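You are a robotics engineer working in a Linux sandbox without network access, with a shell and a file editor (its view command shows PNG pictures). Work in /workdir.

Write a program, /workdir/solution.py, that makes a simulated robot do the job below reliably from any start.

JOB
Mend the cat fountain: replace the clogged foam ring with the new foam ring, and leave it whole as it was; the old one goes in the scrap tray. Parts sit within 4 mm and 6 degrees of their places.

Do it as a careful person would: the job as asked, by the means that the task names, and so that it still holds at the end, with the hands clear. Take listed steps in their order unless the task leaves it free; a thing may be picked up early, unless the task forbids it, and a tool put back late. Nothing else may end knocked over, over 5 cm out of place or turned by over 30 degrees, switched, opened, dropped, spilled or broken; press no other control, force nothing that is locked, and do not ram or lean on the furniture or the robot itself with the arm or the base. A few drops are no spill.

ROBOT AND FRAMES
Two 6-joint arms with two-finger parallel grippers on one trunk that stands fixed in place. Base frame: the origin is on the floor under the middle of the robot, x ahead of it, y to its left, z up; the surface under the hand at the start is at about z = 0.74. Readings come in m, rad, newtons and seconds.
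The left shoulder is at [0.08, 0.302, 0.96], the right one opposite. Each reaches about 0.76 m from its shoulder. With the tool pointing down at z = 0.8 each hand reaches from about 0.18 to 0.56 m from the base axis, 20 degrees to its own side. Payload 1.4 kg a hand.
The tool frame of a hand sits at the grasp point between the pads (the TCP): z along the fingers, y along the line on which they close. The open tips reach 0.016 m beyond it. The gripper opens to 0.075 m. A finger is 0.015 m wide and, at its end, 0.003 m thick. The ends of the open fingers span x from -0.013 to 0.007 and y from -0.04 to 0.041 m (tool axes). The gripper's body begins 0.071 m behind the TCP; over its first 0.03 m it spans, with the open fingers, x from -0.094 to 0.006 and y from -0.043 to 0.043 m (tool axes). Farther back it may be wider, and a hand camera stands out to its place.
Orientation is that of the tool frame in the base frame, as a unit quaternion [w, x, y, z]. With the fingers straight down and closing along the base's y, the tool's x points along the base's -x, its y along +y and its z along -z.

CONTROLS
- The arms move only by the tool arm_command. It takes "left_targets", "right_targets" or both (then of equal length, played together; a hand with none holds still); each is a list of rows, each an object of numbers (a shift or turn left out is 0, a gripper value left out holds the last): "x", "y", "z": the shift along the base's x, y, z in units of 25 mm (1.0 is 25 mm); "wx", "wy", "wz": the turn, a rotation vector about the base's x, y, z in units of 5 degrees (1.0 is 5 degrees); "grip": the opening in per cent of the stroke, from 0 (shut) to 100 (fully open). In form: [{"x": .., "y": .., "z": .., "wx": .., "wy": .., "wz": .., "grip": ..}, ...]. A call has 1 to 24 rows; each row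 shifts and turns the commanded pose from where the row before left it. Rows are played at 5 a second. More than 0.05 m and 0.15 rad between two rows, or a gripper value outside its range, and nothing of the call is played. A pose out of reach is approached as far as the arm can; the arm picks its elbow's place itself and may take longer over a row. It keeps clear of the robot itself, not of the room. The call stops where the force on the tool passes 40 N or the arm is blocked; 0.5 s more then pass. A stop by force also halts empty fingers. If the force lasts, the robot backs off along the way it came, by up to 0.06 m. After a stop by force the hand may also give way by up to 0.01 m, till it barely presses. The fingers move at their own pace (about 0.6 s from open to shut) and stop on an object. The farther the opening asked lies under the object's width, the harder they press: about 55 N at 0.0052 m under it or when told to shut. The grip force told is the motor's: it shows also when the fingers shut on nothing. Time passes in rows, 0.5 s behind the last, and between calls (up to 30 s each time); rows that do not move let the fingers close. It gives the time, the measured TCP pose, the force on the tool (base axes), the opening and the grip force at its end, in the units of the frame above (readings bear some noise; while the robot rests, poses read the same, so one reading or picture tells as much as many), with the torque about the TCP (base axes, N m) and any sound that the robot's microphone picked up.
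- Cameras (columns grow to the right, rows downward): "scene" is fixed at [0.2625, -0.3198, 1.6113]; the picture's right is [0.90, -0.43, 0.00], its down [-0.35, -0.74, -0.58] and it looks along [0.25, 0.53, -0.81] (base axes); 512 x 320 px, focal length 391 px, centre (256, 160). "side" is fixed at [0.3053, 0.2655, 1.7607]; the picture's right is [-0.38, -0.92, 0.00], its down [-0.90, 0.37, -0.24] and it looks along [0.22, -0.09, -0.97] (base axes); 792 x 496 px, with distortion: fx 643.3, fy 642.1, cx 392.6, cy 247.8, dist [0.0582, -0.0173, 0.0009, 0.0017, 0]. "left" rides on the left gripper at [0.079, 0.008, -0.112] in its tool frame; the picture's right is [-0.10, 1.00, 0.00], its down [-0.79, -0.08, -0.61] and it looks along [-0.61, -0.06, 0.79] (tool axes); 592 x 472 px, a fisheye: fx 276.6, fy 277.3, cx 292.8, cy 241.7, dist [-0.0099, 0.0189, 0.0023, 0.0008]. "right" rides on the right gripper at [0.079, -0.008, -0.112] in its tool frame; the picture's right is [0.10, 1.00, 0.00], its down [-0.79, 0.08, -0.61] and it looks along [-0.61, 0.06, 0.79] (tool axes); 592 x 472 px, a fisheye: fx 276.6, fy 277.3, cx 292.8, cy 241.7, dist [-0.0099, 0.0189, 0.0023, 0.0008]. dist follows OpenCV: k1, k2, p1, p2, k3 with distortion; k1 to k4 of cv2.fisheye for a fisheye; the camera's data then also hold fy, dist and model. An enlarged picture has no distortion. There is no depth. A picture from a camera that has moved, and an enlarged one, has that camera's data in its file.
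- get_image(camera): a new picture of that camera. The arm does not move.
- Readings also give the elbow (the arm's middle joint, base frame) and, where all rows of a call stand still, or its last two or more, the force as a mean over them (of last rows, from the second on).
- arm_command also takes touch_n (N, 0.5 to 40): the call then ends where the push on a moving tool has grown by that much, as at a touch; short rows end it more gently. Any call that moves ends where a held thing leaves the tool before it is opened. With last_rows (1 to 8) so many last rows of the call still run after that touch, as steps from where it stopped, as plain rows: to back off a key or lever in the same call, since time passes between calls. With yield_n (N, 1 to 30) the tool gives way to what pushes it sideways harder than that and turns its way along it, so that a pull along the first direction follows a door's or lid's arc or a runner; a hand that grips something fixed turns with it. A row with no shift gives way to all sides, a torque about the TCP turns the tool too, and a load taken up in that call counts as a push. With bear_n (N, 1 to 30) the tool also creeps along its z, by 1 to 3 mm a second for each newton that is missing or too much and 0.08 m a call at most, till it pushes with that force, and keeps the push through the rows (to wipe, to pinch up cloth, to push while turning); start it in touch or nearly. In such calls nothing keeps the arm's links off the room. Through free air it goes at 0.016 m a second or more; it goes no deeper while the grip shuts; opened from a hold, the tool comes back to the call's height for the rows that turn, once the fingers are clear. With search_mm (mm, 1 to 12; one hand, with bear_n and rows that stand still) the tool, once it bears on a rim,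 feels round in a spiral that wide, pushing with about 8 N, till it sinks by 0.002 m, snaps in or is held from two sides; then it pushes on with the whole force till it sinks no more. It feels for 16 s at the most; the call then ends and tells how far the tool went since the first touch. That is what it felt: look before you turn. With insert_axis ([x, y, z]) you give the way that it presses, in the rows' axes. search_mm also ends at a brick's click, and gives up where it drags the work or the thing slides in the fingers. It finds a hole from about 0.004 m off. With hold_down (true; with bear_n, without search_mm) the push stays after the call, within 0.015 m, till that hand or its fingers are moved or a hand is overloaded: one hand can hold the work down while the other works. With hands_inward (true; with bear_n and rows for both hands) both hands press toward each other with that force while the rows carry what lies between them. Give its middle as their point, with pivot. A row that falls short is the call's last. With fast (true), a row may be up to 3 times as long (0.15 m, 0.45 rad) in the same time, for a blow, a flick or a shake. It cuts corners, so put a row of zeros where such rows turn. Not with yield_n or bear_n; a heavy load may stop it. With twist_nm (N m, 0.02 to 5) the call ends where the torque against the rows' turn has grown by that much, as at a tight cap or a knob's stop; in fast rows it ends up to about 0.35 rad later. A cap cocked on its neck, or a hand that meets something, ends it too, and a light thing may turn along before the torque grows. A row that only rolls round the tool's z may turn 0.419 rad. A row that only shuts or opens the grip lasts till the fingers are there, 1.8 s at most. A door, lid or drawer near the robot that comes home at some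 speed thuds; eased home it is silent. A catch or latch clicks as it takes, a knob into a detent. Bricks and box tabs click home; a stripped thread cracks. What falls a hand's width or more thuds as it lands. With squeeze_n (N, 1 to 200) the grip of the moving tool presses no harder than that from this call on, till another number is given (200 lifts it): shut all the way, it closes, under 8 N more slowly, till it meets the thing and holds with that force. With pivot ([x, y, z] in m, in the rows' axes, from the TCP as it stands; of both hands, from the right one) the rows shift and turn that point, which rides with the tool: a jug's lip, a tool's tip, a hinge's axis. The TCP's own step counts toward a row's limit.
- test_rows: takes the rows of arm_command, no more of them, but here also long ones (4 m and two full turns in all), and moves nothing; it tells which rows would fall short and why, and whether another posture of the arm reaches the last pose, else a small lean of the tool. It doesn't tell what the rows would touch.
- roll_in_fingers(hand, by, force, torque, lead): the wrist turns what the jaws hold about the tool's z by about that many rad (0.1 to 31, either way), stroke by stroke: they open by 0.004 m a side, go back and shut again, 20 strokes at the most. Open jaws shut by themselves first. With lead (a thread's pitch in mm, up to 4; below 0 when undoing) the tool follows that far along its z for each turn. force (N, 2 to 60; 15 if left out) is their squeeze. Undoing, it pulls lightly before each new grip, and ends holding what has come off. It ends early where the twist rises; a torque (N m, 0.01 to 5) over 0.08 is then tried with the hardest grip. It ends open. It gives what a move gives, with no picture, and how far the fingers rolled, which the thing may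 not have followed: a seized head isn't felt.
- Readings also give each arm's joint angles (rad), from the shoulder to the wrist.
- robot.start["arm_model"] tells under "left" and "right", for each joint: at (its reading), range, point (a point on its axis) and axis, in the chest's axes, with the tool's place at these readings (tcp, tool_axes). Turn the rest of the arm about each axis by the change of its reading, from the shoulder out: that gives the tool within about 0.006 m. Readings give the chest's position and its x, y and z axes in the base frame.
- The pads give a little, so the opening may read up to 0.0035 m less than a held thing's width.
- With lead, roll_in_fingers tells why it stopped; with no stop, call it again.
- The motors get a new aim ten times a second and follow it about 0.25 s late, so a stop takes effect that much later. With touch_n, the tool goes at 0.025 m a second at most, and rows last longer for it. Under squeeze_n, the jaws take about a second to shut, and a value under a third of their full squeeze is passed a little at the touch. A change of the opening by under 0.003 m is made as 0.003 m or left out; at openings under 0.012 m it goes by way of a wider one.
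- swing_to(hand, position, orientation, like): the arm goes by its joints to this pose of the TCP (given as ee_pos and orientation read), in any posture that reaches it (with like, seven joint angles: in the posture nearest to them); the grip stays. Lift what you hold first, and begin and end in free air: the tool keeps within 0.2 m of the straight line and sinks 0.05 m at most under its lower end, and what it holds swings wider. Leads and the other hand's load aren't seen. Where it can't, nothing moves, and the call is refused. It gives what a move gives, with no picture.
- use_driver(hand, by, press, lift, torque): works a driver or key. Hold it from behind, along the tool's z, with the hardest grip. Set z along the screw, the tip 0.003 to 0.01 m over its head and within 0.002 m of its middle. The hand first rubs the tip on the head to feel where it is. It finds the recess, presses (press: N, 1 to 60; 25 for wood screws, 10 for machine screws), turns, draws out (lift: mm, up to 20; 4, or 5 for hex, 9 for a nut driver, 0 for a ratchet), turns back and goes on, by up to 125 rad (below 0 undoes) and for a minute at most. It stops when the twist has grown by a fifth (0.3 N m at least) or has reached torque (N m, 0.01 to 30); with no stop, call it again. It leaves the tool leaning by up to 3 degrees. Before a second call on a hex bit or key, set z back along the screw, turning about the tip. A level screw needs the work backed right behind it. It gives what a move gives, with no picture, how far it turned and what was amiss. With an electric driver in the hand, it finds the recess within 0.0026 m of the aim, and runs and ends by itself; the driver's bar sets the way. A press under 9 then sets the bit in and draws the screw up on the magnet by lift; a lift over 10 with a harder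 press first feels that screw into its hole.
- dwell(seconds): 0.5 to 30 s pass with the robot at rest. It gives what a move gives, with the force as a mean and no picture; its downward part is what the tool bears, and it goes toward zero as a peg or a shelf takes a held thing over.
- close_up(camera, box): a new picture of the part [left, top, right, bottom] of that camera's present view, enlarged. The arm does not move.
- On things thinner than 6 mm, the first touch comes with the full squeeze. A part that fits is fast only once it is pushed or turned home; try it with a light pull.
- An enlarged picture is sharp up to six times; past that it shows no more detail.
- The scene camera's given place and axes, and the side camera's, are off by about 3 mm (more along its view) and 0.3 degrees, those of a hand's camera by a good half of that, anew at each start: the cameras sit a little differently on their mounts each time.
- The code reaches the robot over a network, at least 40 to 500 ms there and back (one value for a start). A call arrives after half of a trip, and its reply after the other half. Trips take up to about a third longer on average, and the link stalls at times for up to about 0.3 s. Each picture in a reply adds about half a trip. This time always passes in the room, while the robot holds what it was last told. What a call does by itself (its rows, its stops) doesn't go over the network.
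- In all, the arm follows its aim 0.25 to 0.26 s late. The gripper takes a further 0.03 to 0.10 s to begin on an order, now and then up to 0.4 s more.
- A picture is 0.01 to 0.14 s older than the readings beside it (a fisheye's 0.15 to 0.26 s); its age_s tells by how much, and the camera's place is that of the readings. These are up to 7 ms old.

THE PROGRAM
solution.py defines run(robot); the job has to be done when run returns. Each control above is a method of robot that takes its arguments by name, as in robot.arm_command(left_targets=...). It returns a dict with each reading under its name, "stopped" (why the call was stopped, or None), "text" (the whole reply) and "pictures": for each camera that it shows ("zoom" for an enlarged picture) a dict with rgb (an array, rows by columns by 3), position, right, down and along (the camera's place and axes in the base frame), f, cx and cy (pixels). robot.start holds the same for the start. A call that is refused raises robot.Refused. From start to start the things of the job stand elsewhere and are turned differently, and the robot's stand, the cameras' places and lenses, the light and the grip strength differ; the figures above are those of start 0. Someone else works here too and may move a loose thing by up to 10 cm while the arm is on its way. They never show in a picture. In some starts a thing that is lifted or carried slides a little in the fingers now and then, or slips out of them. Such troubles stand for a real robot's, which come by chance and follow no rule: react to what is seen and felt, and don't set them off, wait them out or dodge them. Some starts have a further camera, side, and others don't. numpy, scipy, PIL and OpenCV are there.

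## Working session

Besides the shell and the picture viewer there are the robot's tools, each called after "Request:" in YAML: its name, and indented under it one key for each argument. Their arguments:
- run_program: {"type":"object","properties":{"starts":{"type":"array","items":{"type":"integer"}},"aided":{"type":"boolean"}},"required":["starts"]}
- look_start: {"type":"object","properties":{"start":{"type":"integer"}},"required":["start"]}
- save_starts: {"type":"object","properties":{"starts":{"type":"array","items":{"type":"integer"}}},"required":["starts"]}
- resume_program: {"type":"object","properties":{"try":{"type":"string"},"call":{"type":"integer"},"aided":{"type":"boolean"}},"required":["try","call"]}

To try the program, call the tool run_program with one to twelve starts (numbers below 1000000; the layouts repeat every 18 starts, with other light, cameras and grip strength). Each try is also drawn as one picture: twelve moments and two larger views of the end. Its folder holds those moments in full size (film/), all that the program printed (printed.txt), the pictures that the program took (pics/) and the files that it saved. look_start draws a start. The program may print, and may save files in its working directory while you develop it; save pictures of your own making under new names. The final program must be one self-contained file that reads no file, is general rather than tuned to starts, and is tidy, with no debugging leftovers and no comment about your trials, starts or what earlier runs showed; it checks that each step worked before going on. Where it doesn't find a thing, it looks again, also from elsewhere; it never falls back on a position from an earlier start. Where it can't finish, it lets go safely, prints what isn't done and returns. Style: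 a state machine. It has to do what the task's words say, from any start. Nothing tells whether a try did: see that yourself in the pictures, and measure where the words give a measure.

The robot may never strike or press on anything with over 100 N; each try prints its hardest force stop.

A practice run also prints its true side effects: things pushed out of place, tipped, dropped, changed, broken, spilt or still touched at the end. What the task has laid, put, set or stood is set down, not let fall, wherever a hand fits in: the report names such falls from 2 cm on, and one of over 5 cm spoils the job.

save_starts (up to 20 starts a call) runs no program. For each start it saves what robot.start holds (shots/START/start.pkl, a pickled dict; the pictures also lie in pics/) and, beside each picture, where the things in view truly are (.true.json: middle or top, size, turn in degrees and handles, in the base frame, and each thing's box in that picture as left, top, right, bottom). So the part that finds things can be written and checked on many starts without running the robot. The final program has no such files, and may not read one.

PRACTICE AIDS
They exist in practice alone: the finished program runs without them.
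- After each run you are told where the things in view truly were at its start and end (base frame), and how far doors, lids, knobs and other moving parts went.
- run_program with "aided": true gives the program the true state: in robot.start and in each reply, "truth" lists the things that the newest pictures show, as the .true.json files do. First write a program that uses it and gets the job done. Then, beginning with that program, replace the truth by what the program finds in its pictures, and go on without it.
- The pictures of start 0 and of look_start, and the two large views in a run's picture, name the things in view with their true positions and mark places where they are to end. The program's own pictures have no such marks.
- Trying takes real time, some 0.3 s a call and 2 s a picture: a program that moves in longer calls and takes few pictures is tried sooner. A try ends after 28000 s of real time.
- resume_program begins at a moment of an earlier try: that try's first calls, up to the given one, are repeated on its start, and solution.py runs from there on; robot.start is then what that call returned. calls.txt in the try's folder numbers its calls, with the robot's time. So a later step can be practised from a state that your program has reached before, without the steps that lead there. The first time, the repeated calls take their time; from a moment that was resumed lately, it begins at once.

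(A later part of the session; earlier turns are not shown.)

Request:
run_program:
  starts: [4]
  aided: true

```text
start 4: the program ran to its end; ended at 114 s after 104 calls; force stops 0; side effects: none; picture: runs/009_start4/film.png
truly, at the start (base frame, m): cat fountain bowl middle [0.544, 0.243, 0.789], turned -103.0 degrees; new foam ring middle [0.44, -0.009, 0.754], turned 20.0 degrees; fountain top middle [0.544, 0.243, 0.812], turned -103.0 degrees; daisy spout middle [0.544, 0.243, 0.839], turned -103.0 degrees; scrap top [0.625, 0.033, 0.744], turned 92.0 degrees; scrap tray middle [0.625, 0.033, 0.752], turned 92.0 degrees
truly, at the end (base frame, m): cat fountain bowl middle [0.544, 0.243, 0.789], turned -103.0 degrees; new foam ring middle [0.44, -0.009, 0.754], turned 20.0 degrees; carbon filter middle [0.544, 0.243, 0.787], turned -103.0 degrees; fountain top middle [0.482, 0.5, 0.75], turned -72.0 degrees; daisy spout middle [0.588, 0.388, 0.756], turned -92.0 degrees; scrap top [0.625, 0.033, 0.744], turned 92.0 degrees; scrap tray middle [0.625, 0.033, 0.752], turned 92.0 degrees; leaflet middle [0.865, 0.122, 0.873], turned -83.0 degrees; mailer left front ear middle [0.443, -0.537, 0.741], turned to -0.0 degrees (shut 90.0, open 0.0); label middle [0.579, -0.3, 0.815], turned -90.0 degrees; mailer left inner wall middle [0.54, -0.446, 0.741], turned to 0.0 degrees (shut 90.0, open 0.0); mailer left wall top middle [0.54, -0.485, 0.741], turned to -0.0 degrees (shut 90.0, open 0.0); mailer left outer wall middle [0.54, -0.525, 0.741], turned to 0.0 degrees (shut 90.0, open 0.0)
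truly, parts that move: mailer left front ear turns from 90 (shut) to 0 (open) degrees: -0 at the start, -0 to -0 on the way, -0 at the end; mailer left inner wall turns from 90 (shut) to 0 (open) degrees: 0 at the start, 0 to 0 on the way, 0 at the end; mailer left wall top turns from 90 (shut) to 0 (open) degrees: -0 at the start, -0 to -0 on the way, -0 at the end; mailer left outer wall turns from 90 (shut) to 0 (open) degrees: 0 at the start, 0 to 0 on the way, 0 at the end
eard: pop']
shut 40.0 [0.5464 0.244  0.8522] [2.3, -0.6, -0.2] 0.055 15.8 None []
up 42.3 [0.5451 0.2444 0.8908] [-0.8, -0.7, -1.8] 0.055 15.8 None []
   truth [('cat fountain bowl', [0.544, 0.243, 0.789], -103.0, 0), ('fountain top', [0.544, 0.243, 0.812], -103.0, 0), ('daisy spout', [0.544, 0.243, 0.88], -109.0, 0)]
down 49.5 [0.585  0.3896 0.7801] [-6.0, -1.1, 0.0] 0.055 15.9 None []
down 50.5 [0.5851 0.3901 0.7768] [-1.8, -0.9, 0.7] 0.055 15.3 None []
down 51.4 [0.5855 0.3903 0.7725] [-2.5, -0.8, 0.6] 0.055 15.2 None []
down 52.3 [0.588  0.3912 0.7715] [-1.4, -0.1, 0.3] 0.055 15.0 None []
down 53.2 [0.5884 0.3912 0.7678] [-0.1, -0.9, 1.4] 0.055 16.3 None []
open 54.3 [0.5875 0.3908 0.7648] [1.6, 0.8, 0.7] 0.0749 0.0 None []
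   truth [('cat fountain bowl', [0.544, 0.243, 0.789], -103.0, 0), ('fountain top', [0.544, 0.243, 0.812], -103.0, 0), ('daisy spout', [0.588, 0.388, 0.756], -92.0, 0)]
0.003862501556691731
at hub 70.8 [0.5439 0.2417 0.8215] [-2.9, 1.0, -0.1] 0.0749 0.1 None []
shut 72.9 [0.546  0.2404 0.8247] [-1.7, 0.2, 0.3] 0.033 44.6 None []
up 74.2 [0.546  0.2403 0.8252] [-0.9, 1.1, -1.8] 0.033 44.7 None []
up 75.1 [0.5459 0.2404 0.8253] [0.4, 0.8, -2.6] 0.033 44.8 None []
up 76.0 [0.5458 0.2405 0.8273] [0.2, 0.3, -3.5] 0.033 44.3 None []
up 76.9 [0.5457 0.2408 0.8303] [-1.0, 0.3, -3.5] 0.033 44.8 None []
up 77.8 [0.5457 0.2408 0.8318] [1.7, 1.0, -3.2] 0.033 44.2 None []
up 78.7 [0.546  0.2407 0.8358] [0.9, 1.0, -2.9] 0.033 44.5 None []
up 80.6 [0.5412 0.2417 0.8787] [0.7, 1.0, -3.0] 0.033 44.4 None []
   truth [('cat fountain bowl', [0.544, 0.243, 0.789], -103.0, 0), ('fountain top', [0.538, 0.242, 0.865], -103.0, 2), ('daisy spout', [0.588, 0.388, 0.756], -92.0, 0)]
down 87.9 [0.4808 0.5001 0.7706] [-0.2, -0.1, -0.5] 0.033 44.0 None []
down 88.8 [0.4803 0.5006 0.766 ] [2.6, 0.6, -0.4] 0.0329 45.0 None []
down 89.7 [0.4806 0.5007 0.7648] [-1.2, -1.2, 2.2] 0.0329 45.0 None []
down 90.6 [0.4818 0.5019 0.7636] [-0.4, -1.1, 3.0] 0.0329 44.9 None []
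down 91.5 [0.4823 0.5022 0.7626] [-3.6, -2.8, 5.7] 0.0329 44.4 None []
down 92.4 [0.4823 0.5024 0.7624] [-2.0, -2.3, 6.8] 0.0329 44.4 None []
   truth [('cat fountain bowl', [0.544, 0.243, 0.789], -103.0, 0), ('carbon filter', [0.544, 0.243, 0.787], -103.0, 0), ('fountain top', [0.482, 0.5, 0.75], -72.0, 0), ('daisy spout', [0.588, 0.388, 0.756], -92.0, 0)]
[{'name': 'carbon filter', 'centre': [0.544, 0.243, 0.787], 'size': [0.116, 0.116, 0.023], 'yaw': -103.0, 'tilt': 0, 'foot_top_z': [0.776, 0.799]}]
```

```bash
cd /workdir && ls . src dev runs && wc -l src/*.py dev/*.py && cat src/a_geom.py src/b_parts.py
```

```text
.:
dev
pics
runs
shots
solution.py
src
start0

dev:
base0.py
calib.py
e1.py
e2.py
e3.py
e4.py
e5.py
err.pkl
fit0.py
geo.py
show.py
t1.py
t2.py
t3.py
t4.py
t5.py
t6.py
xlib.py

runs:
002_start4
003_start4
004_start5
004_start9
005_start4
006_start4
007_start13
008_start4
009_start4

src:
a_geom.py
b_parts.py
c_view.py
d_arm.py
   89 src/a_geom.py
   45 src/b_parts.py
  246 src/c_view.py
  210 src/d_arm.py
   52 dev/base0.py
   35 dev/calib.py
   22 dev/e1.py
   52 dev/e2.py
   51 dev/e3.py
   25 dev/e4.py
   54 dev/e5.py
  114 dev/fit0.py
   29 dev/geo.py
    6 dev/show.py
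   12 dev/t1.py
   13 dev/t2.py
   15 dev/t3.py
   39 dev/t4.py
   16 dev/t5.py
   38 dev/t6.py
   39 dev/xlib.py
 1202 total
"""Replace the cat fountain's clogged foam ring.

The daisy, the top and the filter are lifted off the riser tube and parked on the bench, the old
ring goes into the scrap tray, and the new ring, the filter, the top and the daisy go back on.
All parts are round, so each is located by fitting its circular edges in a hand camera's picture.
The same fits calibrate the arm, whose readings are off by some degrees at each joint.
"""
from dataclasses import dataclass

import cv2
import numpy as np
from scipy.spatial.transform import Rotation

UP = np.array([0.0, 0.0, 1.0])


# ---------------------------------------------------------------- geometry

def unit(v):
    v = np.asarray(v, float)
    return v / np.maximum(np.linalg.norm(v, axis=-1, keepdims=True), 1e-12)


def norm(v):
    return float(np.linalg.norm(v))


def turn(rotvec):
    return cv2.Rodrigues(np.array(rotvec, float))[0]


def rotvec(matrix):
    return Rotation.from_matrix(matrix).as_rotvec()


def angle_between(a, b):
    return float(np.arctan2(norm(np.cross(a, b)), np.dot(a, b)))


def align(a, b):
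    """The smallest rotation that takes direction a to direction b."""
    return turn(unit(np.cross(a, b)) * angle_between(a, b))


def wrap(angle, period=2 * np.pi):
    return (angle + period / 2) % period - period / 2


def frame(rotation=np.eye(3), position=(0, 0, 0)):
    pose = np.eye(4)
    pose[:3, :3], pose[:3, 3] = rotation, position
    return pose


def inverse(pose):
    return frame(pose[:3, :3].T, -pose[:3, :3].T @ pose[:3, 3])


def carry(pose, points):
    return np.asarray(points) @ pose[:3, :3].T + pose[:3, 3]


def shifted(pose, shift):
    return frame(position=shift) @ pose


def about(point, rotation):
    """A rotation about a point."""
    return frame(rotation, point - rotation @ point)


def attitude(heading, lean):
    """Tool axes with the fingers down, leant forward by lean, and the camera facing heading."""
    return turn(heading * UP) @ turn([0, -lean, 0]) @ np.diag([-1.0, 1.0, -1.0])


def heading_of(pose):
    return float(np.arctan2(-pose[0, 1], pose[1, 1]))


def bearing(v):
    return float(np.arctan2(v[1], v[0]))


def circle(radius, height, count):
    a = np.arange(count) * 2 * np.pi / count
    return np.c_[radius * np.cos(a), radius * np.sin(a), np.full(count, height)]


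# ---------------------------------------------------------------- the things of the job

@dataclass(frozen=True)
class Shape:
    """A round thing; all heights count from its foot."""
    circles: tuple  # sharp edges: (radius, height)
    walls: tuple  # cylinders that show an outline: (radius, foot, top)
    solids: tuple  # what blocks the view: (inner radius, outer radius, foot, top)

    @property
    def radius(self):
        return max(s[1] for s in self.solids)

    @property
    def height(self):
        return max(s[3] for s in self.solids)

    @property
    def middle(self):
        return self.height / 2 * UP


def stack(*layers):
    """One shape out of (shape, height of its foot) pairs."""
    return Shape(tuple((r, z + h) for s, h in layers for r, z in s.circles),
                 tuple((r, a + h, b + h) for s, h in layers for r, a, b in s.walls),
                 tuple((i, o, a + h, b + h) for s, h in layers for i, o, a, b in s.solids))


BOWL = Shape(circles=((0.078, 0.003),), walls=(), solids=((0, 0.078, 0.003, 0.062),))
TOP = Shape(circles=((0.086, 0), (0.086, 0.009), (0.082, 0.009), (0.082, 0.003), (0.016, 0.003), (0.016, 0.02)),
            walls=((0.016, 0.003, 0.02),),
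            solids=((0, 0.086, 0, 0.003), (0.082, 0.086, 0, 0.009), (0, 0.016, 0, 0.02)))
DAISY = Shape(circles=((0.011, 0), (0.011, 0.029)), walls=((0.011, 0, 0.02),),
              solids=((0, 0.011, 0, 0.02), (0, 0.0285, 0.02, 0.029)))
RING = Shape(circles=((0.029, 0), (0.029, 0.028), (0.021, 0.028)), walls=((0.029, 0, 0.028),),
             solids=((0.021, 0.029, 0, 0.028),))

FINGER_OUTLINE = (
    np.array([[6, 41.5, 9], [6, 43.1, 0], [6, 44.8, -10], [6, 46.4, -15], [6, 48.6, -20], [6, 52.7, -30],
              [6, 56.8, -40]]) / 1000,
    np.array([[-8, 37.5, 12], [-13.9, 37.5, 4], [-17.3, 37.5, 0], [-24.1, 37.5, -10], [-29.1, 37.5, -20],
              [-35.6, 37.5, -30]]) / 1000)
```

```bash
cd /workdir && cat src/c_view.py
```

```text
# ---------------------------------------------------------------- pictures and edge fitting

class View:
    """A picture, its lens and the camera's pose in the base frame."""

    def __init__(self, picture, correction=np.eye(4)):
        self.lens = {k: v for k, v in picture.items() if k != 'rgb'}
        self.rgb = np.ascontiguousarray(picture['rgb'])
        u, _, vt = np.linalg.svd(np.array([picture[k] for k in ('right', 'down', 'along')], float).T)
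        self.pose = correction @ frame(u @ vt, picture['position'])
        self.height, self.width = self.rgb.shape[:2]
        self.lab = cv2.GaussianBlur(cv2.cvtColor(self.rgb.astype(np.float32) / 255, cv2.COLOR_RGB2Lab), (0, 0), 1.0)
        self.gx = cv2.Sobel(self.lab, cv2.CV_32F, 1, 0, scale=1 / 8)
        self.gy = cv2.Sobel(self.lab, cv2.CV_32F, 0, 1, scale=1 / 8)
        self.screens = []
        self.edge_maps = None

    @property
    def eye(self):
        return self.pose[:3, 3]

    def project(self, points):
        return project(self.lens, self.pose, points)

    def inside(self, pixels, margin=4):
        return np.all((pixels > margin) & (pixels < np.array([self.width, self.height]) - 1 - margin), axis=-1)

    def sees(self, points):
        """Which points lie in the picture, with no known thing in front of them."""
        seen = self.inside(self.project(points))
        for screen in self.screens:
            seen &= ~screen(points, self.eye)
        return seen

    def edge_strength(self, pixels, normals, offsets):
        """The colour step along each normal, at each offset from each pixel."""
        tangents = np.c_[normals[:, 1], -normals[:, 0]]
        across = along = 0
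        for k in (-2, 0, 2):
            at = pixels[:, None] + offsets[None, :, None] * normals[:, None] + k * tangents[:, None]
            gx, gy = sample(self.gx, at), sample(self.gy, at)
            across = across + gx * normals[:, 0, None, None] + gy * normals[:, 1, None, None]
            along = along + gx * tangents[:, 0, None, None] + gy * tangents[:, 1, None, None]
        return np.maximum(np.linalg.norm(across, axis=2) - np.linalg.norm(along, axis=2), 0) / 3

    def nearest_edges(self, pixels, normals, width):
        """For each pixel the offset to the likeliest edge within width, and its clarity (0 to 1)."""
        offsets = np.arange(-width - 1, width + 1.01, 0.5)
        s = self.edge_strength(pixels, normals, offsets)
        middle = s[:, 1:-1]
        clarity = ((middle > s[:, :-2]) & (middle >= s[:, 2:])) * middle / (middle + 1.0)
        j = (clarity * np.exp(-0.5 * (offsets[1:-1] / (0.7 * width)) ** 2)).argmax(1)
        i = np.arange(len(j))
        bend = np.minimum(s[i, j] - 2 * s[i, j + 1] + s[i, j + 2], -1e-6)
        return offsets[j + 1] + np.clip(0.25 * (s[i, j] - s[i, j + 2]) / bend, -0.25, 0.25), clarity[i, j]

    def oriented_edges(self):
        """Half-size maps of edge clarity, one for each of twelve directions."""
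        if self.edge_maps is None:
            self.edge_maps = []
            for a in np.arange(12) * np.pi / 12:
                c, s = np.float32(np.cos(a)), np.float32(np.sin(a))
                g = np.linalg.norm(self.gx * c + self.gy * s, axis=2)
                g = np.maximum(g - 1.5 * np.linalg.norm(self.gy * c - self.gx * s, axis=2), 0)
                self.edge_maps.append(cv2.dilate(g / (g + 1), np.ones((3, 3)))[::2, ::2])
        return self.edge_maps


def project(lens, pose, points):
    """Pixel indices (column, row) of base-frame points."""
    p = (np.atleast_2d(points) - pose[:3, 3]) @ pose[:3, :3]
    if lens.get('model') == 'fisheye':
        r = np.hypot(p[:, 0], p[:, 1])
        theta = np.arctan2(r, p[:, 2])
        gain = theta * np.polyval(np.r_[np.asarray(lens['dist'])[::-1], 1], theta ** 2) / np.maximum(r, 1e-12)
        x, y = p[:, 0] * gain, p[:, 1] * gain
    else:
        depth = np.maximum(p[:, 2], 1e-4)
        x, y = p[:, 0] / depth, p[:, 1] / depth
        if 'dist' in lens:
            k1, k2, p1, p2, k3 = lens['dist']
            r2 = np.minimum(x * x + y * y, 1.5)
            gain = 1 + r2 * (k1 + r2 * (k2 + r2 * k3))
            x, y = x * gain + 2 * p1 * x * y + p2 * (r2 + 2 * x * x), y * gain + p1 * (r2 + 2 * y * y) + 2 * p2 * x * y
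    return np.c_[lens['cx'] - 0.5 + lens['f'] * x, lens['cy'] - 0.5 + lens.get('fy', lens['f']) * y]


def sample(image, pixels):
    pixels = np.clip(pixels, -9, 9999).astype(np.float32)
    return cv2.remap(image, pixels[..., 0], pixels[..., 1], cv2.INTER_LINEAR, borderMode=cv2.BORDER_CONSTANT)


def behind_solids(solids, points, eye, skin=3e-4):
    """Which points are hidden from the eye by hollow cylinders that stand on the z axis."""
    ray = eye - points
    rise = np.where(abs(ray[:, 2]) < 1e-9, 1e-9, ray[:, 2])
    nearest = -(points[:, :2] * ray[:, :2]).sum(1) / ((ray[:, :2] ** 2).sum(1) + 1e-12)
    hidden = np.zeros(len(points), bool)
    for inner, outer, foot, top in solids:
        a, b = (foot + skin - points[:, 2]) / rise, (top - skin - points[:, 2]) / rise
        first, last = np.maximum(np.minimum(a, b), 0), np.minimum(np.maximum(a, b), 1)
        r0, r1, least = (np.linalg.norm(points[:, :2] + t[:, None] * ray[:, :2], axis=1)
                         for t in (first, last, np.clip(nearest, first, last)))
        hidden |= (last > first) & (least < outer - skin) & (np.maximum(r0, r1) > inner + skin)
    return hidden


def shape_screen(shape, pose, skin=-0.001):
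    """A test for what a shape hides."""
    back = inverse(pose)
    return lambda points, eye: behind_solids(shape.solids, carry(back, points), carry(back, eye), skin)


def gripper_screen(tool, opening):
    """A test for what the fingers and the gripper's body hide."""
    half, back = opening / 2, inverse(tool)
    hulls = [np.array([[1, 0, 0, 0.008], [0, 0, 1, 0.018], [-1, 0, 0.72, 0.019], [0, -side, 0, 0.001 - half],
                       [0, side, 0.33, half + 0.0105], [0, 0, -1, 0.08]]) for side in (1, -1)]
    hulls.append(np.array([[1, 0, 0, 0.01], [-1, 0, 0, 0.1], [0, 1, 0, 0.06], [0, -1, 0, 0.06],
                           [0, 0, 1, -0.052], [0, 0, -1, 0.25]]))

    def hides(points, eye):
        points = carry(back, points)
        ray = carry(back, eye) - points
        hidden = np.zeros(len(points), bool)
        for hull in hulls:
            slope = ray @ hull[:, :3].T
            t = (hull[:, 3] - points @ hull[:, :3].T) / np.where(abs(slope) < 1e-12, 1e-12, slope)
            hidden |= np.where(slope < 0, t, 0).max(1).clip(0) < np.where(slope >= 0, t, 1).min(1).clip(None, 1)
        return hidden
    return hides


def outline(view, shape, pose, spacing=5):
    """The shape's visible edge points: their places, their pixels and their normals in the picture."""
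    eye = carry(inverse(pose), view.eye)
    step = spacing * norm(eye) / view.lens['f']
    points, tangents = [], []
    for radius, height in shape.circles:
        points.append(circle(radius, height, int(np.clip(2 * np.pi * radius / step, 20, 400))))
        tangents.append(np.cross(UP, points[-1]) / radius)
    for radius, foot, top in shape.walls:
        if norm(eye[:2]) > 1.1 * radius:
            count = max(2, int((top - foot) / step))
            z = foot + (top - foot) * (np.arange(count) + 0.5) / count
            for a in bearing(eye) + np.array([1, -1]) * np.arccos(radius / norm(eye[:2])):
                points.append(np.c_[0 * z + radius * np.cos(a), 0 * z + radius * np.sin(a), z])
                tangents.append(np.tile(UP, (count, 1)))
    points, tangents = np.vstack(points), np.vstack(tangents) @ pose[:3, :3].T
    seen = ~behind_solids(shape.solids, points, eye)
    points = carry(pose, points)
    seen &= view.sees(points)
    return (points[seen],) + pixel_normals(view, points[seen], tangents[seen])


def pixel_normals(view, points, tangents):
    pixels = view.project(points)
    along = unit(view.project(points + 1e-4 * tangents) - pixels)
    return pixels, np.c_[-along[:, 1], along[:, 0]]


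def robust_step(view, points, pixels, normals, motions, width, prior, pull):
    """The mix of the motions that best lays the points on edges; also the match's score and weight."""
    offset, clarity = view.nearest_edges(pixels, normals, width)
    slope = np.stack([((view.project(points + 1e-5 * m) - pixels) * normals).sum(1) / 1e-5 for m in motions], 1)
    step = np.zeros(len(motions))
    for scale in (width / 2, width / 3, width / 4, width / 4):
        weight = 0.5 * (clarity / (1 + ((offset - slope @ step) / scale) ** 2)) ** 2
        information = slope.T @ (weight[:, None] * slope)
        step = np.linalg.solve(information + prior, slope.T @ (weight * offset) + prior @ pull)
    return step, float(np.mean(clarity * np.exp(-0.5 * (offset - slope @ step) ** 2))), information


@dataclass
class Fit:
    pose: np.ndarray
    score: float = 0.0
    points: int = 0
    information: np.ndarray = None


def refine(view, shape, pose, expected, slack, widths=(6, 4, 3, 2, 2)):
    """Slide and tilt a pose onto the picture's edges; slack is how far (m, m, m, rad) it may be from expected."""
    prior = np.diag(np.r_[slack, slack[3]] ** -2.0)
    for width in widths:
        points, pixels, normals = outline(view, shape, pose)
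        if len(points) < 15:
            return Fit(pose)
        centre = pose[:3, 3]
        motions = [*np.eye(3), *(np.cross(axis, points - centre) for axis in np.eye(3)[:2])]
        pull = np.r_[expected[:3, 3] - centre, np.cross(pose[:3, 2], expected[:3, 2])[:2]]
        step, score, information = robust_step(view, points, pixels, normals, motions, width, prior, pull)
        pose = shifted(about(centre, turn([step[3], step[4], 0])) @ pose, step[:3])
    return Fit(pose, score, len(points), information)


def candidates(view, shape, pose, reach, scales):
    """Poses near the given one, by sliding the shape's outline over the picture by up to reach (m)."""
    ray = carry(pose, shape.middle) - view.eye
    span = int(np.clip(reach * view.lens['f'] / norm(ray) / 2, 2, 90))
    maps = [np.pad(m, span + 1) for m in view.oriented_edges()]
    found = []
    for scale in scales:
        trial = shifted(pose, (scale - 1) * ray)
        _, pixels, normals = outline(view, shape, trial)
        if len(pixels) < 15:
            continue
        votes = np.zeros((2 * span + 1, 2 * span + 1), np.float32)
        directions = np.round(np.arctan2(normals[:, 1], normals[:, 0]) / np.pi * 12).astype(int) % 12
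        for (x, y), direction in zip(np.round(pixels / 2).astype(int) + 1, directions):
            votes += maps[direction][y:y + 2 * span + 1, x:x + 2 * span + 1]
        centre = view.eye + scale * ray
        slope = (view.project(centre + 1e-5 * np.cross(np.eye(3), scale * ray)) - view.project(centre)).T / 1e-5
        peaks = sorted(zip(*np.nonzero(votes == cv2.dilate(votes, np.ones((5, 5))))), key=lambda p: -votes[p])
        for y, x in peaks[:2]:
            swing = turn(np.linalg.pinv(slope, 1e-3) @ (2 * np.array([x - span, y - span])))
            found.append((votes[y, x] / len(pixels), about(view.eye, swing) @ trial))
    return [pose for _, pose in sorted(found, key=lambda f: -f[0])[:5]]


def locate(view, shape, expected, reach, slack):
    """The best fit of a shape within reach of where it is expected."""
    spread = min(2.5 * slack[2] / norm(expected[:3, 3] - view.eye), 0.09)
    scales = 1 + np.arange(-int(spread / 0.022), int(spread / 0.022) + 1) * 0.022
    starts = [expected] + candidates(view, shape, expected, reach, scales)
    return max((refine(view, shape, start, expected, slack) for start in starts), key=lambda fit: fit.score)


def finger_offset(view, tool):
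    """How far, in tool axes, the hand camera sits from its given place, from the open fingers' outline."""
    edges = [np.linspace(a, b, 5, endpoint=False) * [1, side, 1]
             for line in FINGER_OUTLINE for a, b in zip(line[:-1], line[1:]) for side in (1, -1)]
    points = carry(tool, np.vstack(edges))
    tangents = np.vstack([np.tile(unit(e[1] - e[0]), (len(e), 1)) for e in edges]) @ tool[:3, :3].T
    best = (0.0, np.zeros(3))
    for start in np.vstack([np.zeros(3), 0.003 * np.eye(3), -0.003 * np.eye(3)]):
        shift = start
        for width in (8, 5, 3, 2, 2):
            pixels, normals = pixel_normals(view, points + shift, tangents)
            step, score, _ = robust_step(view, points + shift, pixels, normals, np.eye(3), width,
                                         np.eye(3) / 0.003 ** 2, -shift)
            shift = shift + step
        best = max(best, (score, -shift @ tool[:3, :3]), key=lambda b: b[0])
    return best
```

```bash
cd /workdir && cat src/d_arm.py dev/xlib.py dev/e5.py dev/show.py
```

```text
# ---------------------------------------------------------------- the arms

JOINTS = [0, 1, 3, 4, 5, 6]


class Link:
    """The robot and its latest readings."""

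    def __init__(self, robot):
        self.robot = robot
        self.readings = dict(robot.start)

    def call(self, name, **arguments):
        reply = getattr(self.robot, name)(**arguments)
        self.readings.update(reply)
        return reply


class Arm:
    """One arm. Poses are true ones: the readings, corrected by the calibrated joint errors."""

    def __init__(self, link, side):
        self.link, self.side = link, side
        start = link.robot.start
        model = start['arm_model'][side]
        chest = frame(np.array(start['chest axes'], float).T, start['chest position'])
        self.axes = unit(np.array(model['axis'])[JOINTS]) @ chest[:3, :3].T
        self.points = carry(chest, np.array(model['point'])[JOINTS])
        self.rest = np.array(model['at'])[JOINTS]
        self.limits = np.array(model['range'])[JOINTS].T
        self.tool_at_rest = chest @ frame(Rotation.from_matrix(np.array(model['tool_axes']).T).as_matrix(), model['tcp'])
        self.shoulder = self.points[0]
        self.errors = np.zeros(9)  # six joint offsets, and the sag of the three joints that bear weight
        self.lens = {k: v for k, v in start['pictures'][side].items() if k != 'rgb'}
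        first = View(start['pictures'][side])
        self.mount = inverse(self.read_pose) @ first.pose
        self.mount_error = np.zeros(3)

    def reading(self, name):
        return self.link.readings[f'{self.side}_{name}']

    @property
    def joints(self):
        return np.array(self.reading('joint angles'))[JOINTS]

    @property
    def opening(self):
        return self.reading('opening')

    @property
    def read_pose(self):
        w, x, y, z = self.reading('orientation')
        return frame(Rotation.from_quat([x, y, z, w]).as_matrix(), self.reading('ee_pos'))

    @property
    def pose(self):
        return self.correction(self.joints) @ self.read_pose

    def chain(self, joints):
        """The tool's pose and each joint's axis and place."""
        pose, axes, points = np.eye(4), [], []
        for axis, point, angle in zip(self.axes, self.points, joints - self.rest):
            axes.append(pose[:3, :3] @ axis)
            points.append(carry(pose, point))
            pose = pose @ about(point, turn(axis * angle))
        return pose @ self.tool_at_rest, np.array(axes), np.array(points)

    def correction(self, joints, errors=None):
        """The motion from the tool's read pose to its true one."""
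        errors = self.errors if errors is None else errors
        tool, axes, points = self.chain(joints)
        hand = carry(tool, [-0.044, 0, -0.13])
        masses = np.array([(points[1] + points[2]) / 2, (points[2] + points[3]) / 2, hand])
        angles = errors[:6].copy()
        for k in range(3):
            load = np.cross(masses[k:] - points[k + 1], -UP).sum(0) @ axes[k + 1]
            angles[k + 1] += errors[6 + k] * load
        return self.chain(joints + angles)[0] @ inverse(tool)

    def solve(self, pose, seed=None):
        """Joint angles for a read pose, and whether they reach it."""
        joints = self.joints if seed is None else seed
        for _ in range(40):
            tool, axes, points = self.chain(joints)
            miss = np.r_[pose[:3, 3] - tool[:3, 3], 0.3 * rotvec(pose[:3, :3] @ tool[:3, :3].T)]
            if norm(miss) < 1e-4:
                return joints, True
            slope = np.c_[np.cross(axes, tool[:3, 3] - points), 0.3 * axes].T
            step = np.linalg.solve(slope.T @ slope + 1e-5 * np.eye(6), slope.T @ miss)
            joints = np.clip(joints + step / max(1, 2.5 * abs(step).max()), *self.limits)
        return joints, False

    def to_read(self, pose):
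        """What the readings show when the tool truly is at this pose."""
        joints = self.joints
        for _ in range(2):
            joints, _ = self.solve(inverse(self.correction(joints)) @ pose, joints)
        return inverse(self.correction(joints)) @ pose

    def play(self, rows, **options):
        """Play rows of (shift, rotation vector), as long as nothing stops them; gives the reason of a stop."""
        rows = [dict(zip(('x', 'y', 'z', 'wx', 'wy', 'wz'), map(float, np.r_[shift / 0.025, np.degrees(spin) / 5])))
                for shift, spin in rows]
        for first in range(0, len(rows), 24):
            stopped = self.link.call('arm_command', **{f'{self.side}_targets': rows[first:first + 24]}, **options)['stopped']
            if stopped:
                return stopped
        return None

    def move(self, *waypoints, step=0.03, **options):
        """Go through the waypoints in straight lines."""
        rows, last = [], self.read_pose
        for pose in map(self.to_read, waypoints):
            shift, spin = pose[:3, 3] - last[:3, 3], rotvec(pose[:3, :3] @ last[:3, :3].T)
            count = int(np.ceil(max(norm(shift) / step, norm(spin) / 0.1, 1)))
            rows += [(shift / count, spin / count)] * count
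            last = pose
        return self.play(rows, **options)

    def miss(self, pose):
        """How far the tool is from a pose, a degree counting as a millimetre."""
        now = self.pose
        return max(norm(pose[:3, 3] - now[:3, 3]), np.degrees(norm(rotvec(pose[:3, :3] @ now[:3, :3].T))) / 1000)

    def settle(self, pose, tolerance=0.001, tries=6, **options):
        """Go to a pose and work off what the soft joints leave."""
        for _ in range(tries):
            if self.miss(pose) < tolerance or self.move(pose, **options):
                break
        return self.miss(pose)

    def grip(self, opening, **options):
        row = {'grip': float(np.clip(100 * opening / 0.075, 0, 100))}
        self.link.call('arm_command', **{f'{self.side}_targets': [row]}, **options)

    def view_of(self, picture):
        tool = self.pose
        view = View(picture, shifted(self.correction(self.joints), tool[:3, :3] @ self.mount_error))
        view.screens.append(gripper_screen(tool, self.opening))
        return view

    def wide_view(self):
        return self.view_of(self.link.call('get_image', camera=self.side)['pictures'][self.side])

    def close_view(self, points, margin):
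        """An enlarged picture of these points and margin (m) around them."""
        camera = self.pose @ self.mount
        pixels = project(self.lens, camera, points)
        pad = margin * self.lens['f'] / norm(points.mean(0) - camera[:3, 3])
        middle, half = (pixels.min(0) + pixels.max(0)) / 2, np.clip(np.ptp(pixels, axis=0).max() / 2 + pad, 55, 170)
        size = 2 * np.array([self.lens['cx'], self.lens['cy']]) - 16
        low = np.clip(middle - half, 0, size - 2 * half)
        box = [int(v) for v in (*low, *(low + 2 * half))]
        return self.view_of(self.link.call('close_up', camera=self.side, box=box)['pictures']['zoom'])


class Calibration:
    """A Kalman filter over both arms' joint errors, the bench's height and the places of the things."""

    def __init__(self, arms, names, bench):
        self.arms = arms
        self.slots = {name: slice(19 + 2 * i, 21 + 2 * i) for i, name in enumerate(names)}
        arm_spread = np.r_[np.radians([0.7, 1.0, 1.0, 3.0, 2.0, 4.0]), 0.015, 0.02, 0.05]
        self.state = np.r_[np.zeros(18), bench, np.zeros(2 * len(names))]
        self.covariance = np.diag(np.r_[arm_spread, arm_spread, 0.003, np.ones(2 * len(names))] ** 2)

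    @property
    def bench(self):
        return float(self.state[18])

    def place(self, name):
        return np.r_[self.state[self.slots[name]], self.bench]

    def set_place(self, name, place, spread):
        slot = self.slots[name]
        self.state[slot] = place[:2]
        self.covariance[slot, :] = self.covariance[:, slot] = 0
        self.covariance[slot, slot] = spread ** 2 * np.eye(2)

    def update(self, arm, name, fit, foot=0.0):
        """Learn from a fit of a thing that stands upright with its foot that high over the bench."""
        own = slice(9 * self.arms.index(arm), 9 * self.arms.index(arm) + 9)
        joints = arm.joints
        as_read = inverse(arm.correction(joints)) @ fit.pose

        def mismatch(state):
            pose = arm.correction(joints, state[own]) @ as_read
            return np.r_[pose[:3, 3] - np.r_[state[self.slots[name]], state[18] + foot], -pose[1, 2], pose[0, 2]]

        noise = 4 * np.linalg.inv(fit.information + np.diag([1e3] * 3 + [30] * 2))
        noise += np.diag([0.001, 0.001, 0.001, 0.005, 0.005]) ** 2
        used = np.r_[own, 18, self.slots[name]]
        state = self.state
        for _ in range(2):
            miss = mismatch(state)
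            slope = np.zeros((5, len(state)))
            for i in used:
                slope[:, i] = (mismatch(state + 1e-6 * (np.arange(len(state)) == i)) - miss) / 1e-6
            spread = slope @ self.covariance @ slope.T + noise
            gain = self.covariance @ slope.T @ np.linalg.inv(spread)
            surprise = miss + slope @ (self.state - state)
            state = self.state - gain @ surprise
        distance = float(np.sqrt(surprise @ np.linalg.solve(spread, surprise)))
        if distance < 6:
            self.state, self.covariance = state, self.covariance - gain @ spread @ gain.T
            for i, each in enumerate(self.arms):
                each.errors = state[9 * i:9 * i + 9]
        return distance, arm.correction(joints) @ as_read


import pickle
np.set_printoptions(precision=4,suppress=True,linewidth=160)
LOG=[]
def tr(robot,r,name):
    for t in r.get('truth') or []:
        if t['name']==name: return t
def overlay(view,fits,k=1):
    im=cv2.resize(view.rgb[:,:,::-1],None,fx=k,fy=k,interpolation=cv2.INTER_CUBIC).copy()
    for shape,pose in fits:
        for u in outline(view,shape,pose)[1]: cv2.circle(im,tuple(np.round(((u+.5)*k-.5)*8).astype(int)),6,(0,0,255),-1,cv2.LINE_AA,3)
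    return im
class X:
    def __init__(s,robot):
        s.link=Link(robot); s.L=Arm(s.link,'left'); s.R=Arm(s.link,'right'); s.cal=Calibration([s.L,s.R],['f','n','p'],.74)
        for a in (s.L,s.R):
            sc,a.mount_error=finger_offset(View(robot.start['pictures'][a.side]),a.read_pose); print('fingers',round(sc,2),a.mount_error)
    def keep(s,tag,view,arm=None):
        arm=arm or s.L
        LOG.append(dict(tag=tag,rgb=view.rgb,lens=view.lens,cam=view.pose,tool=arm.pose,opening=arm.opening,truth=s.link.readings.get('truth')))
        pickle.dump(LOG,open('log.pkl','wb'))
    def look(s,name,shape,reach=.01,slack=(.01,.01,.005,.02),wide=False,arm=None,tag=''):
        arm=arm or s.L
        exp=frame(position=s.cal.place(name))
        v=arm.wide_view() if wide else arm.close_view(carry(exp,np.vstack([circle(shape.radius,0,12),circle(shape.radius,shape.height,12)])),reach)
        s.keep(tag or name,v,arm)
        fit=locate(v,shape,exp,reach,np.array(slack))
        d,pose=s.cal.update(arm,name,fit)
        if fit.score<.45 or d>3 or tag: print('look',name,round(fit.score,2),fit.points,'d %.1f'%d,pose[:3,3],np.degrees(pose[:2,2]).round(1),np.degrees(arm.errors[:6]).round(1))
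        return pose
    def snap(s,tag,centre,r,arm=None):
        arm=arm or s.L
        v=arm.close_view(np.array([centre]),r); s.keep(tag,v,arm); return v
    def show(s,tag,arm=None):
        a=arm or s.L; r=s.link.readings
        print(tag,r['clock'],a.pose[:3,3],a.reading('ft_force'),a.opening,a.reading('gripper_force'),r['stopped'],[l for l in r['text'].split('\n') if 'sound' in l or 'hear' in l])
    def truth(s,*names):
        r=s.link.call('get_image',camera='side')
        print('   truth',[(t['name'],t['centre'],t['yaw'],t['tilt']) for t in r['truth'] if 'tilt' in t and any(n in t['name'] for n in names)])
        return r
def run(robot):
    x=X(robot); L=x.L; Rr=x.R; cal=x.cal
    F=np.array(tr(robot,robot.start,'cat fountain bowl')['centre'])
    cal.set_place('f',F,.005)
    WHOLE=stack((BOWL,0),(TOP,.062),(DAISY,.082))
    h=bearing(F-L.shoulder); R=attitude(h,np.radians(20)); fw=np.array([np.cos(h),np.sin(h),0])
    x.look('f',WHOLE,.04,(.03,.03,.012,.08),wide=True)
    Rr.move(frame(attitude(0,.5),[.22,-.36,1.0]))
    L.settle(frame(R,cal.place('f')-.03*fw+.17*UP),.002); P=x.look('f',WHOLE)
    RS=attitude(h,np.pi/2-np.radians(24))@turn([0,0,np.pi/2])
    L.move(frame(RS,cal.place('f')-.08*fw+.15*UP)); L.grip(0)
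    L.settle(frame(RS,cal.place('f')-.075*fw+.105*UP),.002); P=x.look('f',WHOLE)
    tip=P[:3,3]-.0245*fw+.082*UP
    L.settle(frame(RS,tip-.016*RS[:,2]))
    for o in (.02,.026,.030,.034):
        L.grip(o); x.show('open %.3f'%o)
    L.grip(.0); L.move(shifted(L.pose,-.06*RS[:,2]))
    L.move(frame(R,P[:3,3]+.15*UP)); L.grip(.075); P=x.look('f',WHOLE); F=P[:3,3]
    L.settle(frame(R,F+.114*UP))
    L.grip(0,squeeze_n=15); x.show('shut')
    x.snap('daisy held',L.pose[:3,3],.05)
    L.move(shifted(L.pose,.045*UP),step=.008); x.show('up')
    x.snap('daisy held',L.pose[:3,3]-.03*UP,.06)
    r=x.truth('daisy','bowl','top'); assert tr(robot,r,'cat fountain bowl')['centre'][2]<.791
    park=np.array([.585,.39,cal.bench])
    R2=attitude(bearing(park-L.shoulder),np.radians(20))
    L.move(frame(R2,park+.16*UP)); L.settle(frame(R2,park+.045*UP))
    for i in range(5):
        L.play([(-.004*UP,0*UP)]); x.show('down')
    L.grip(.075); x.show('open'); x.snap('daisy parked',L.pose[:3,3]-.01*UP,.05)
    L.move(shifted(L.pose,.03*UP)); x.snap('daisy parked',park+.02*UP,.05)
    x.truth('daisy','bowl','top')
    L.move(frame(R2,park+.16*UP),frame(R,F+.15*UP))
    TWO=stack((BOWL,0),(TOP,.062))
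    x.look('f',TWO); x.snap('hub',F+.08*UP,.035)
    L.settle(frame(R,F+.115*UP)); P=x.look('f',TWO); F=P[:3,3]; x.snap('hub',F+.08*UP,.035)
    print(L.settle(frame(R,F+.085*UP))); x.show('at hub')
    L.grip(0,squeeze_n=50); x.show('shut'); x.snap('top held',F+.07*UP,.11)
    for i in range(6):
        L.play([(.004*UP,0*UP)]); x.show('up')
    L.move(shifted(L.pose,.045*UP),step=.008); x.show('up')
    x.keep('top held',L.wide_view()); x.snap('top held',L.pose[:3,3]-.04*UP,.13)
    r=x.truth('daisy','bowl','top','filter'); assert tr(robot,r,'cat fountain bowl')['centre'][2]<.791
    park=np.array([.48,.50,cal.bench])
    R2=attitude(bearing(park-L.shoulder),np.radians(20))
    L.move(frame(R2,park+.17*UP)); L.settle(frame(R2,park+.035*UP))
    for i in range(6):
        L.play([(-.004*UP,0*UP)]); x.show('down')
    L.grip(.075); L.move(shifted(L.pose,.05*UP)); x.snap('top parked',park,.1)
    L.move(frame(R2,park+.16*UP),frame(R,F+.16*UP))
    for dh,lean,back,up in ((0,20,0,.16),(0,20,.05,.15),(.4,30,.03,.14),(-.4,15,.0,.14),(0,20,0,.125)):
        L.settle(frame(attitude(h+dh,np.radians(lean)),F-back*fw+up*UP),.002); x.snap('filter',F+.04*UP,.1)
    x.snap('filter',F+.07*UP,.04)
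    r=x.truth('daisy','bowl','top','filter'); print([t for t in r['truth'] if 'filter' in t['name'] or 'clog' in t['name']])
import sys,pickle; sys.path.insert(0,'dev')
from calib import grid
L=pickle.load(open(sys.argv[1]+'/log.pkl','rb'))
ims=[l['rgb'][:,:,::-1] for l in L if l['tag'] in sys.argv[2].split(',')]
if len(sys.argv)>5: ims=[ims[int(i)] for i in sys.argv[5].split(',')]
grid(ims,int(sys.argv[3]),k=float(sys.argv[4]))
```

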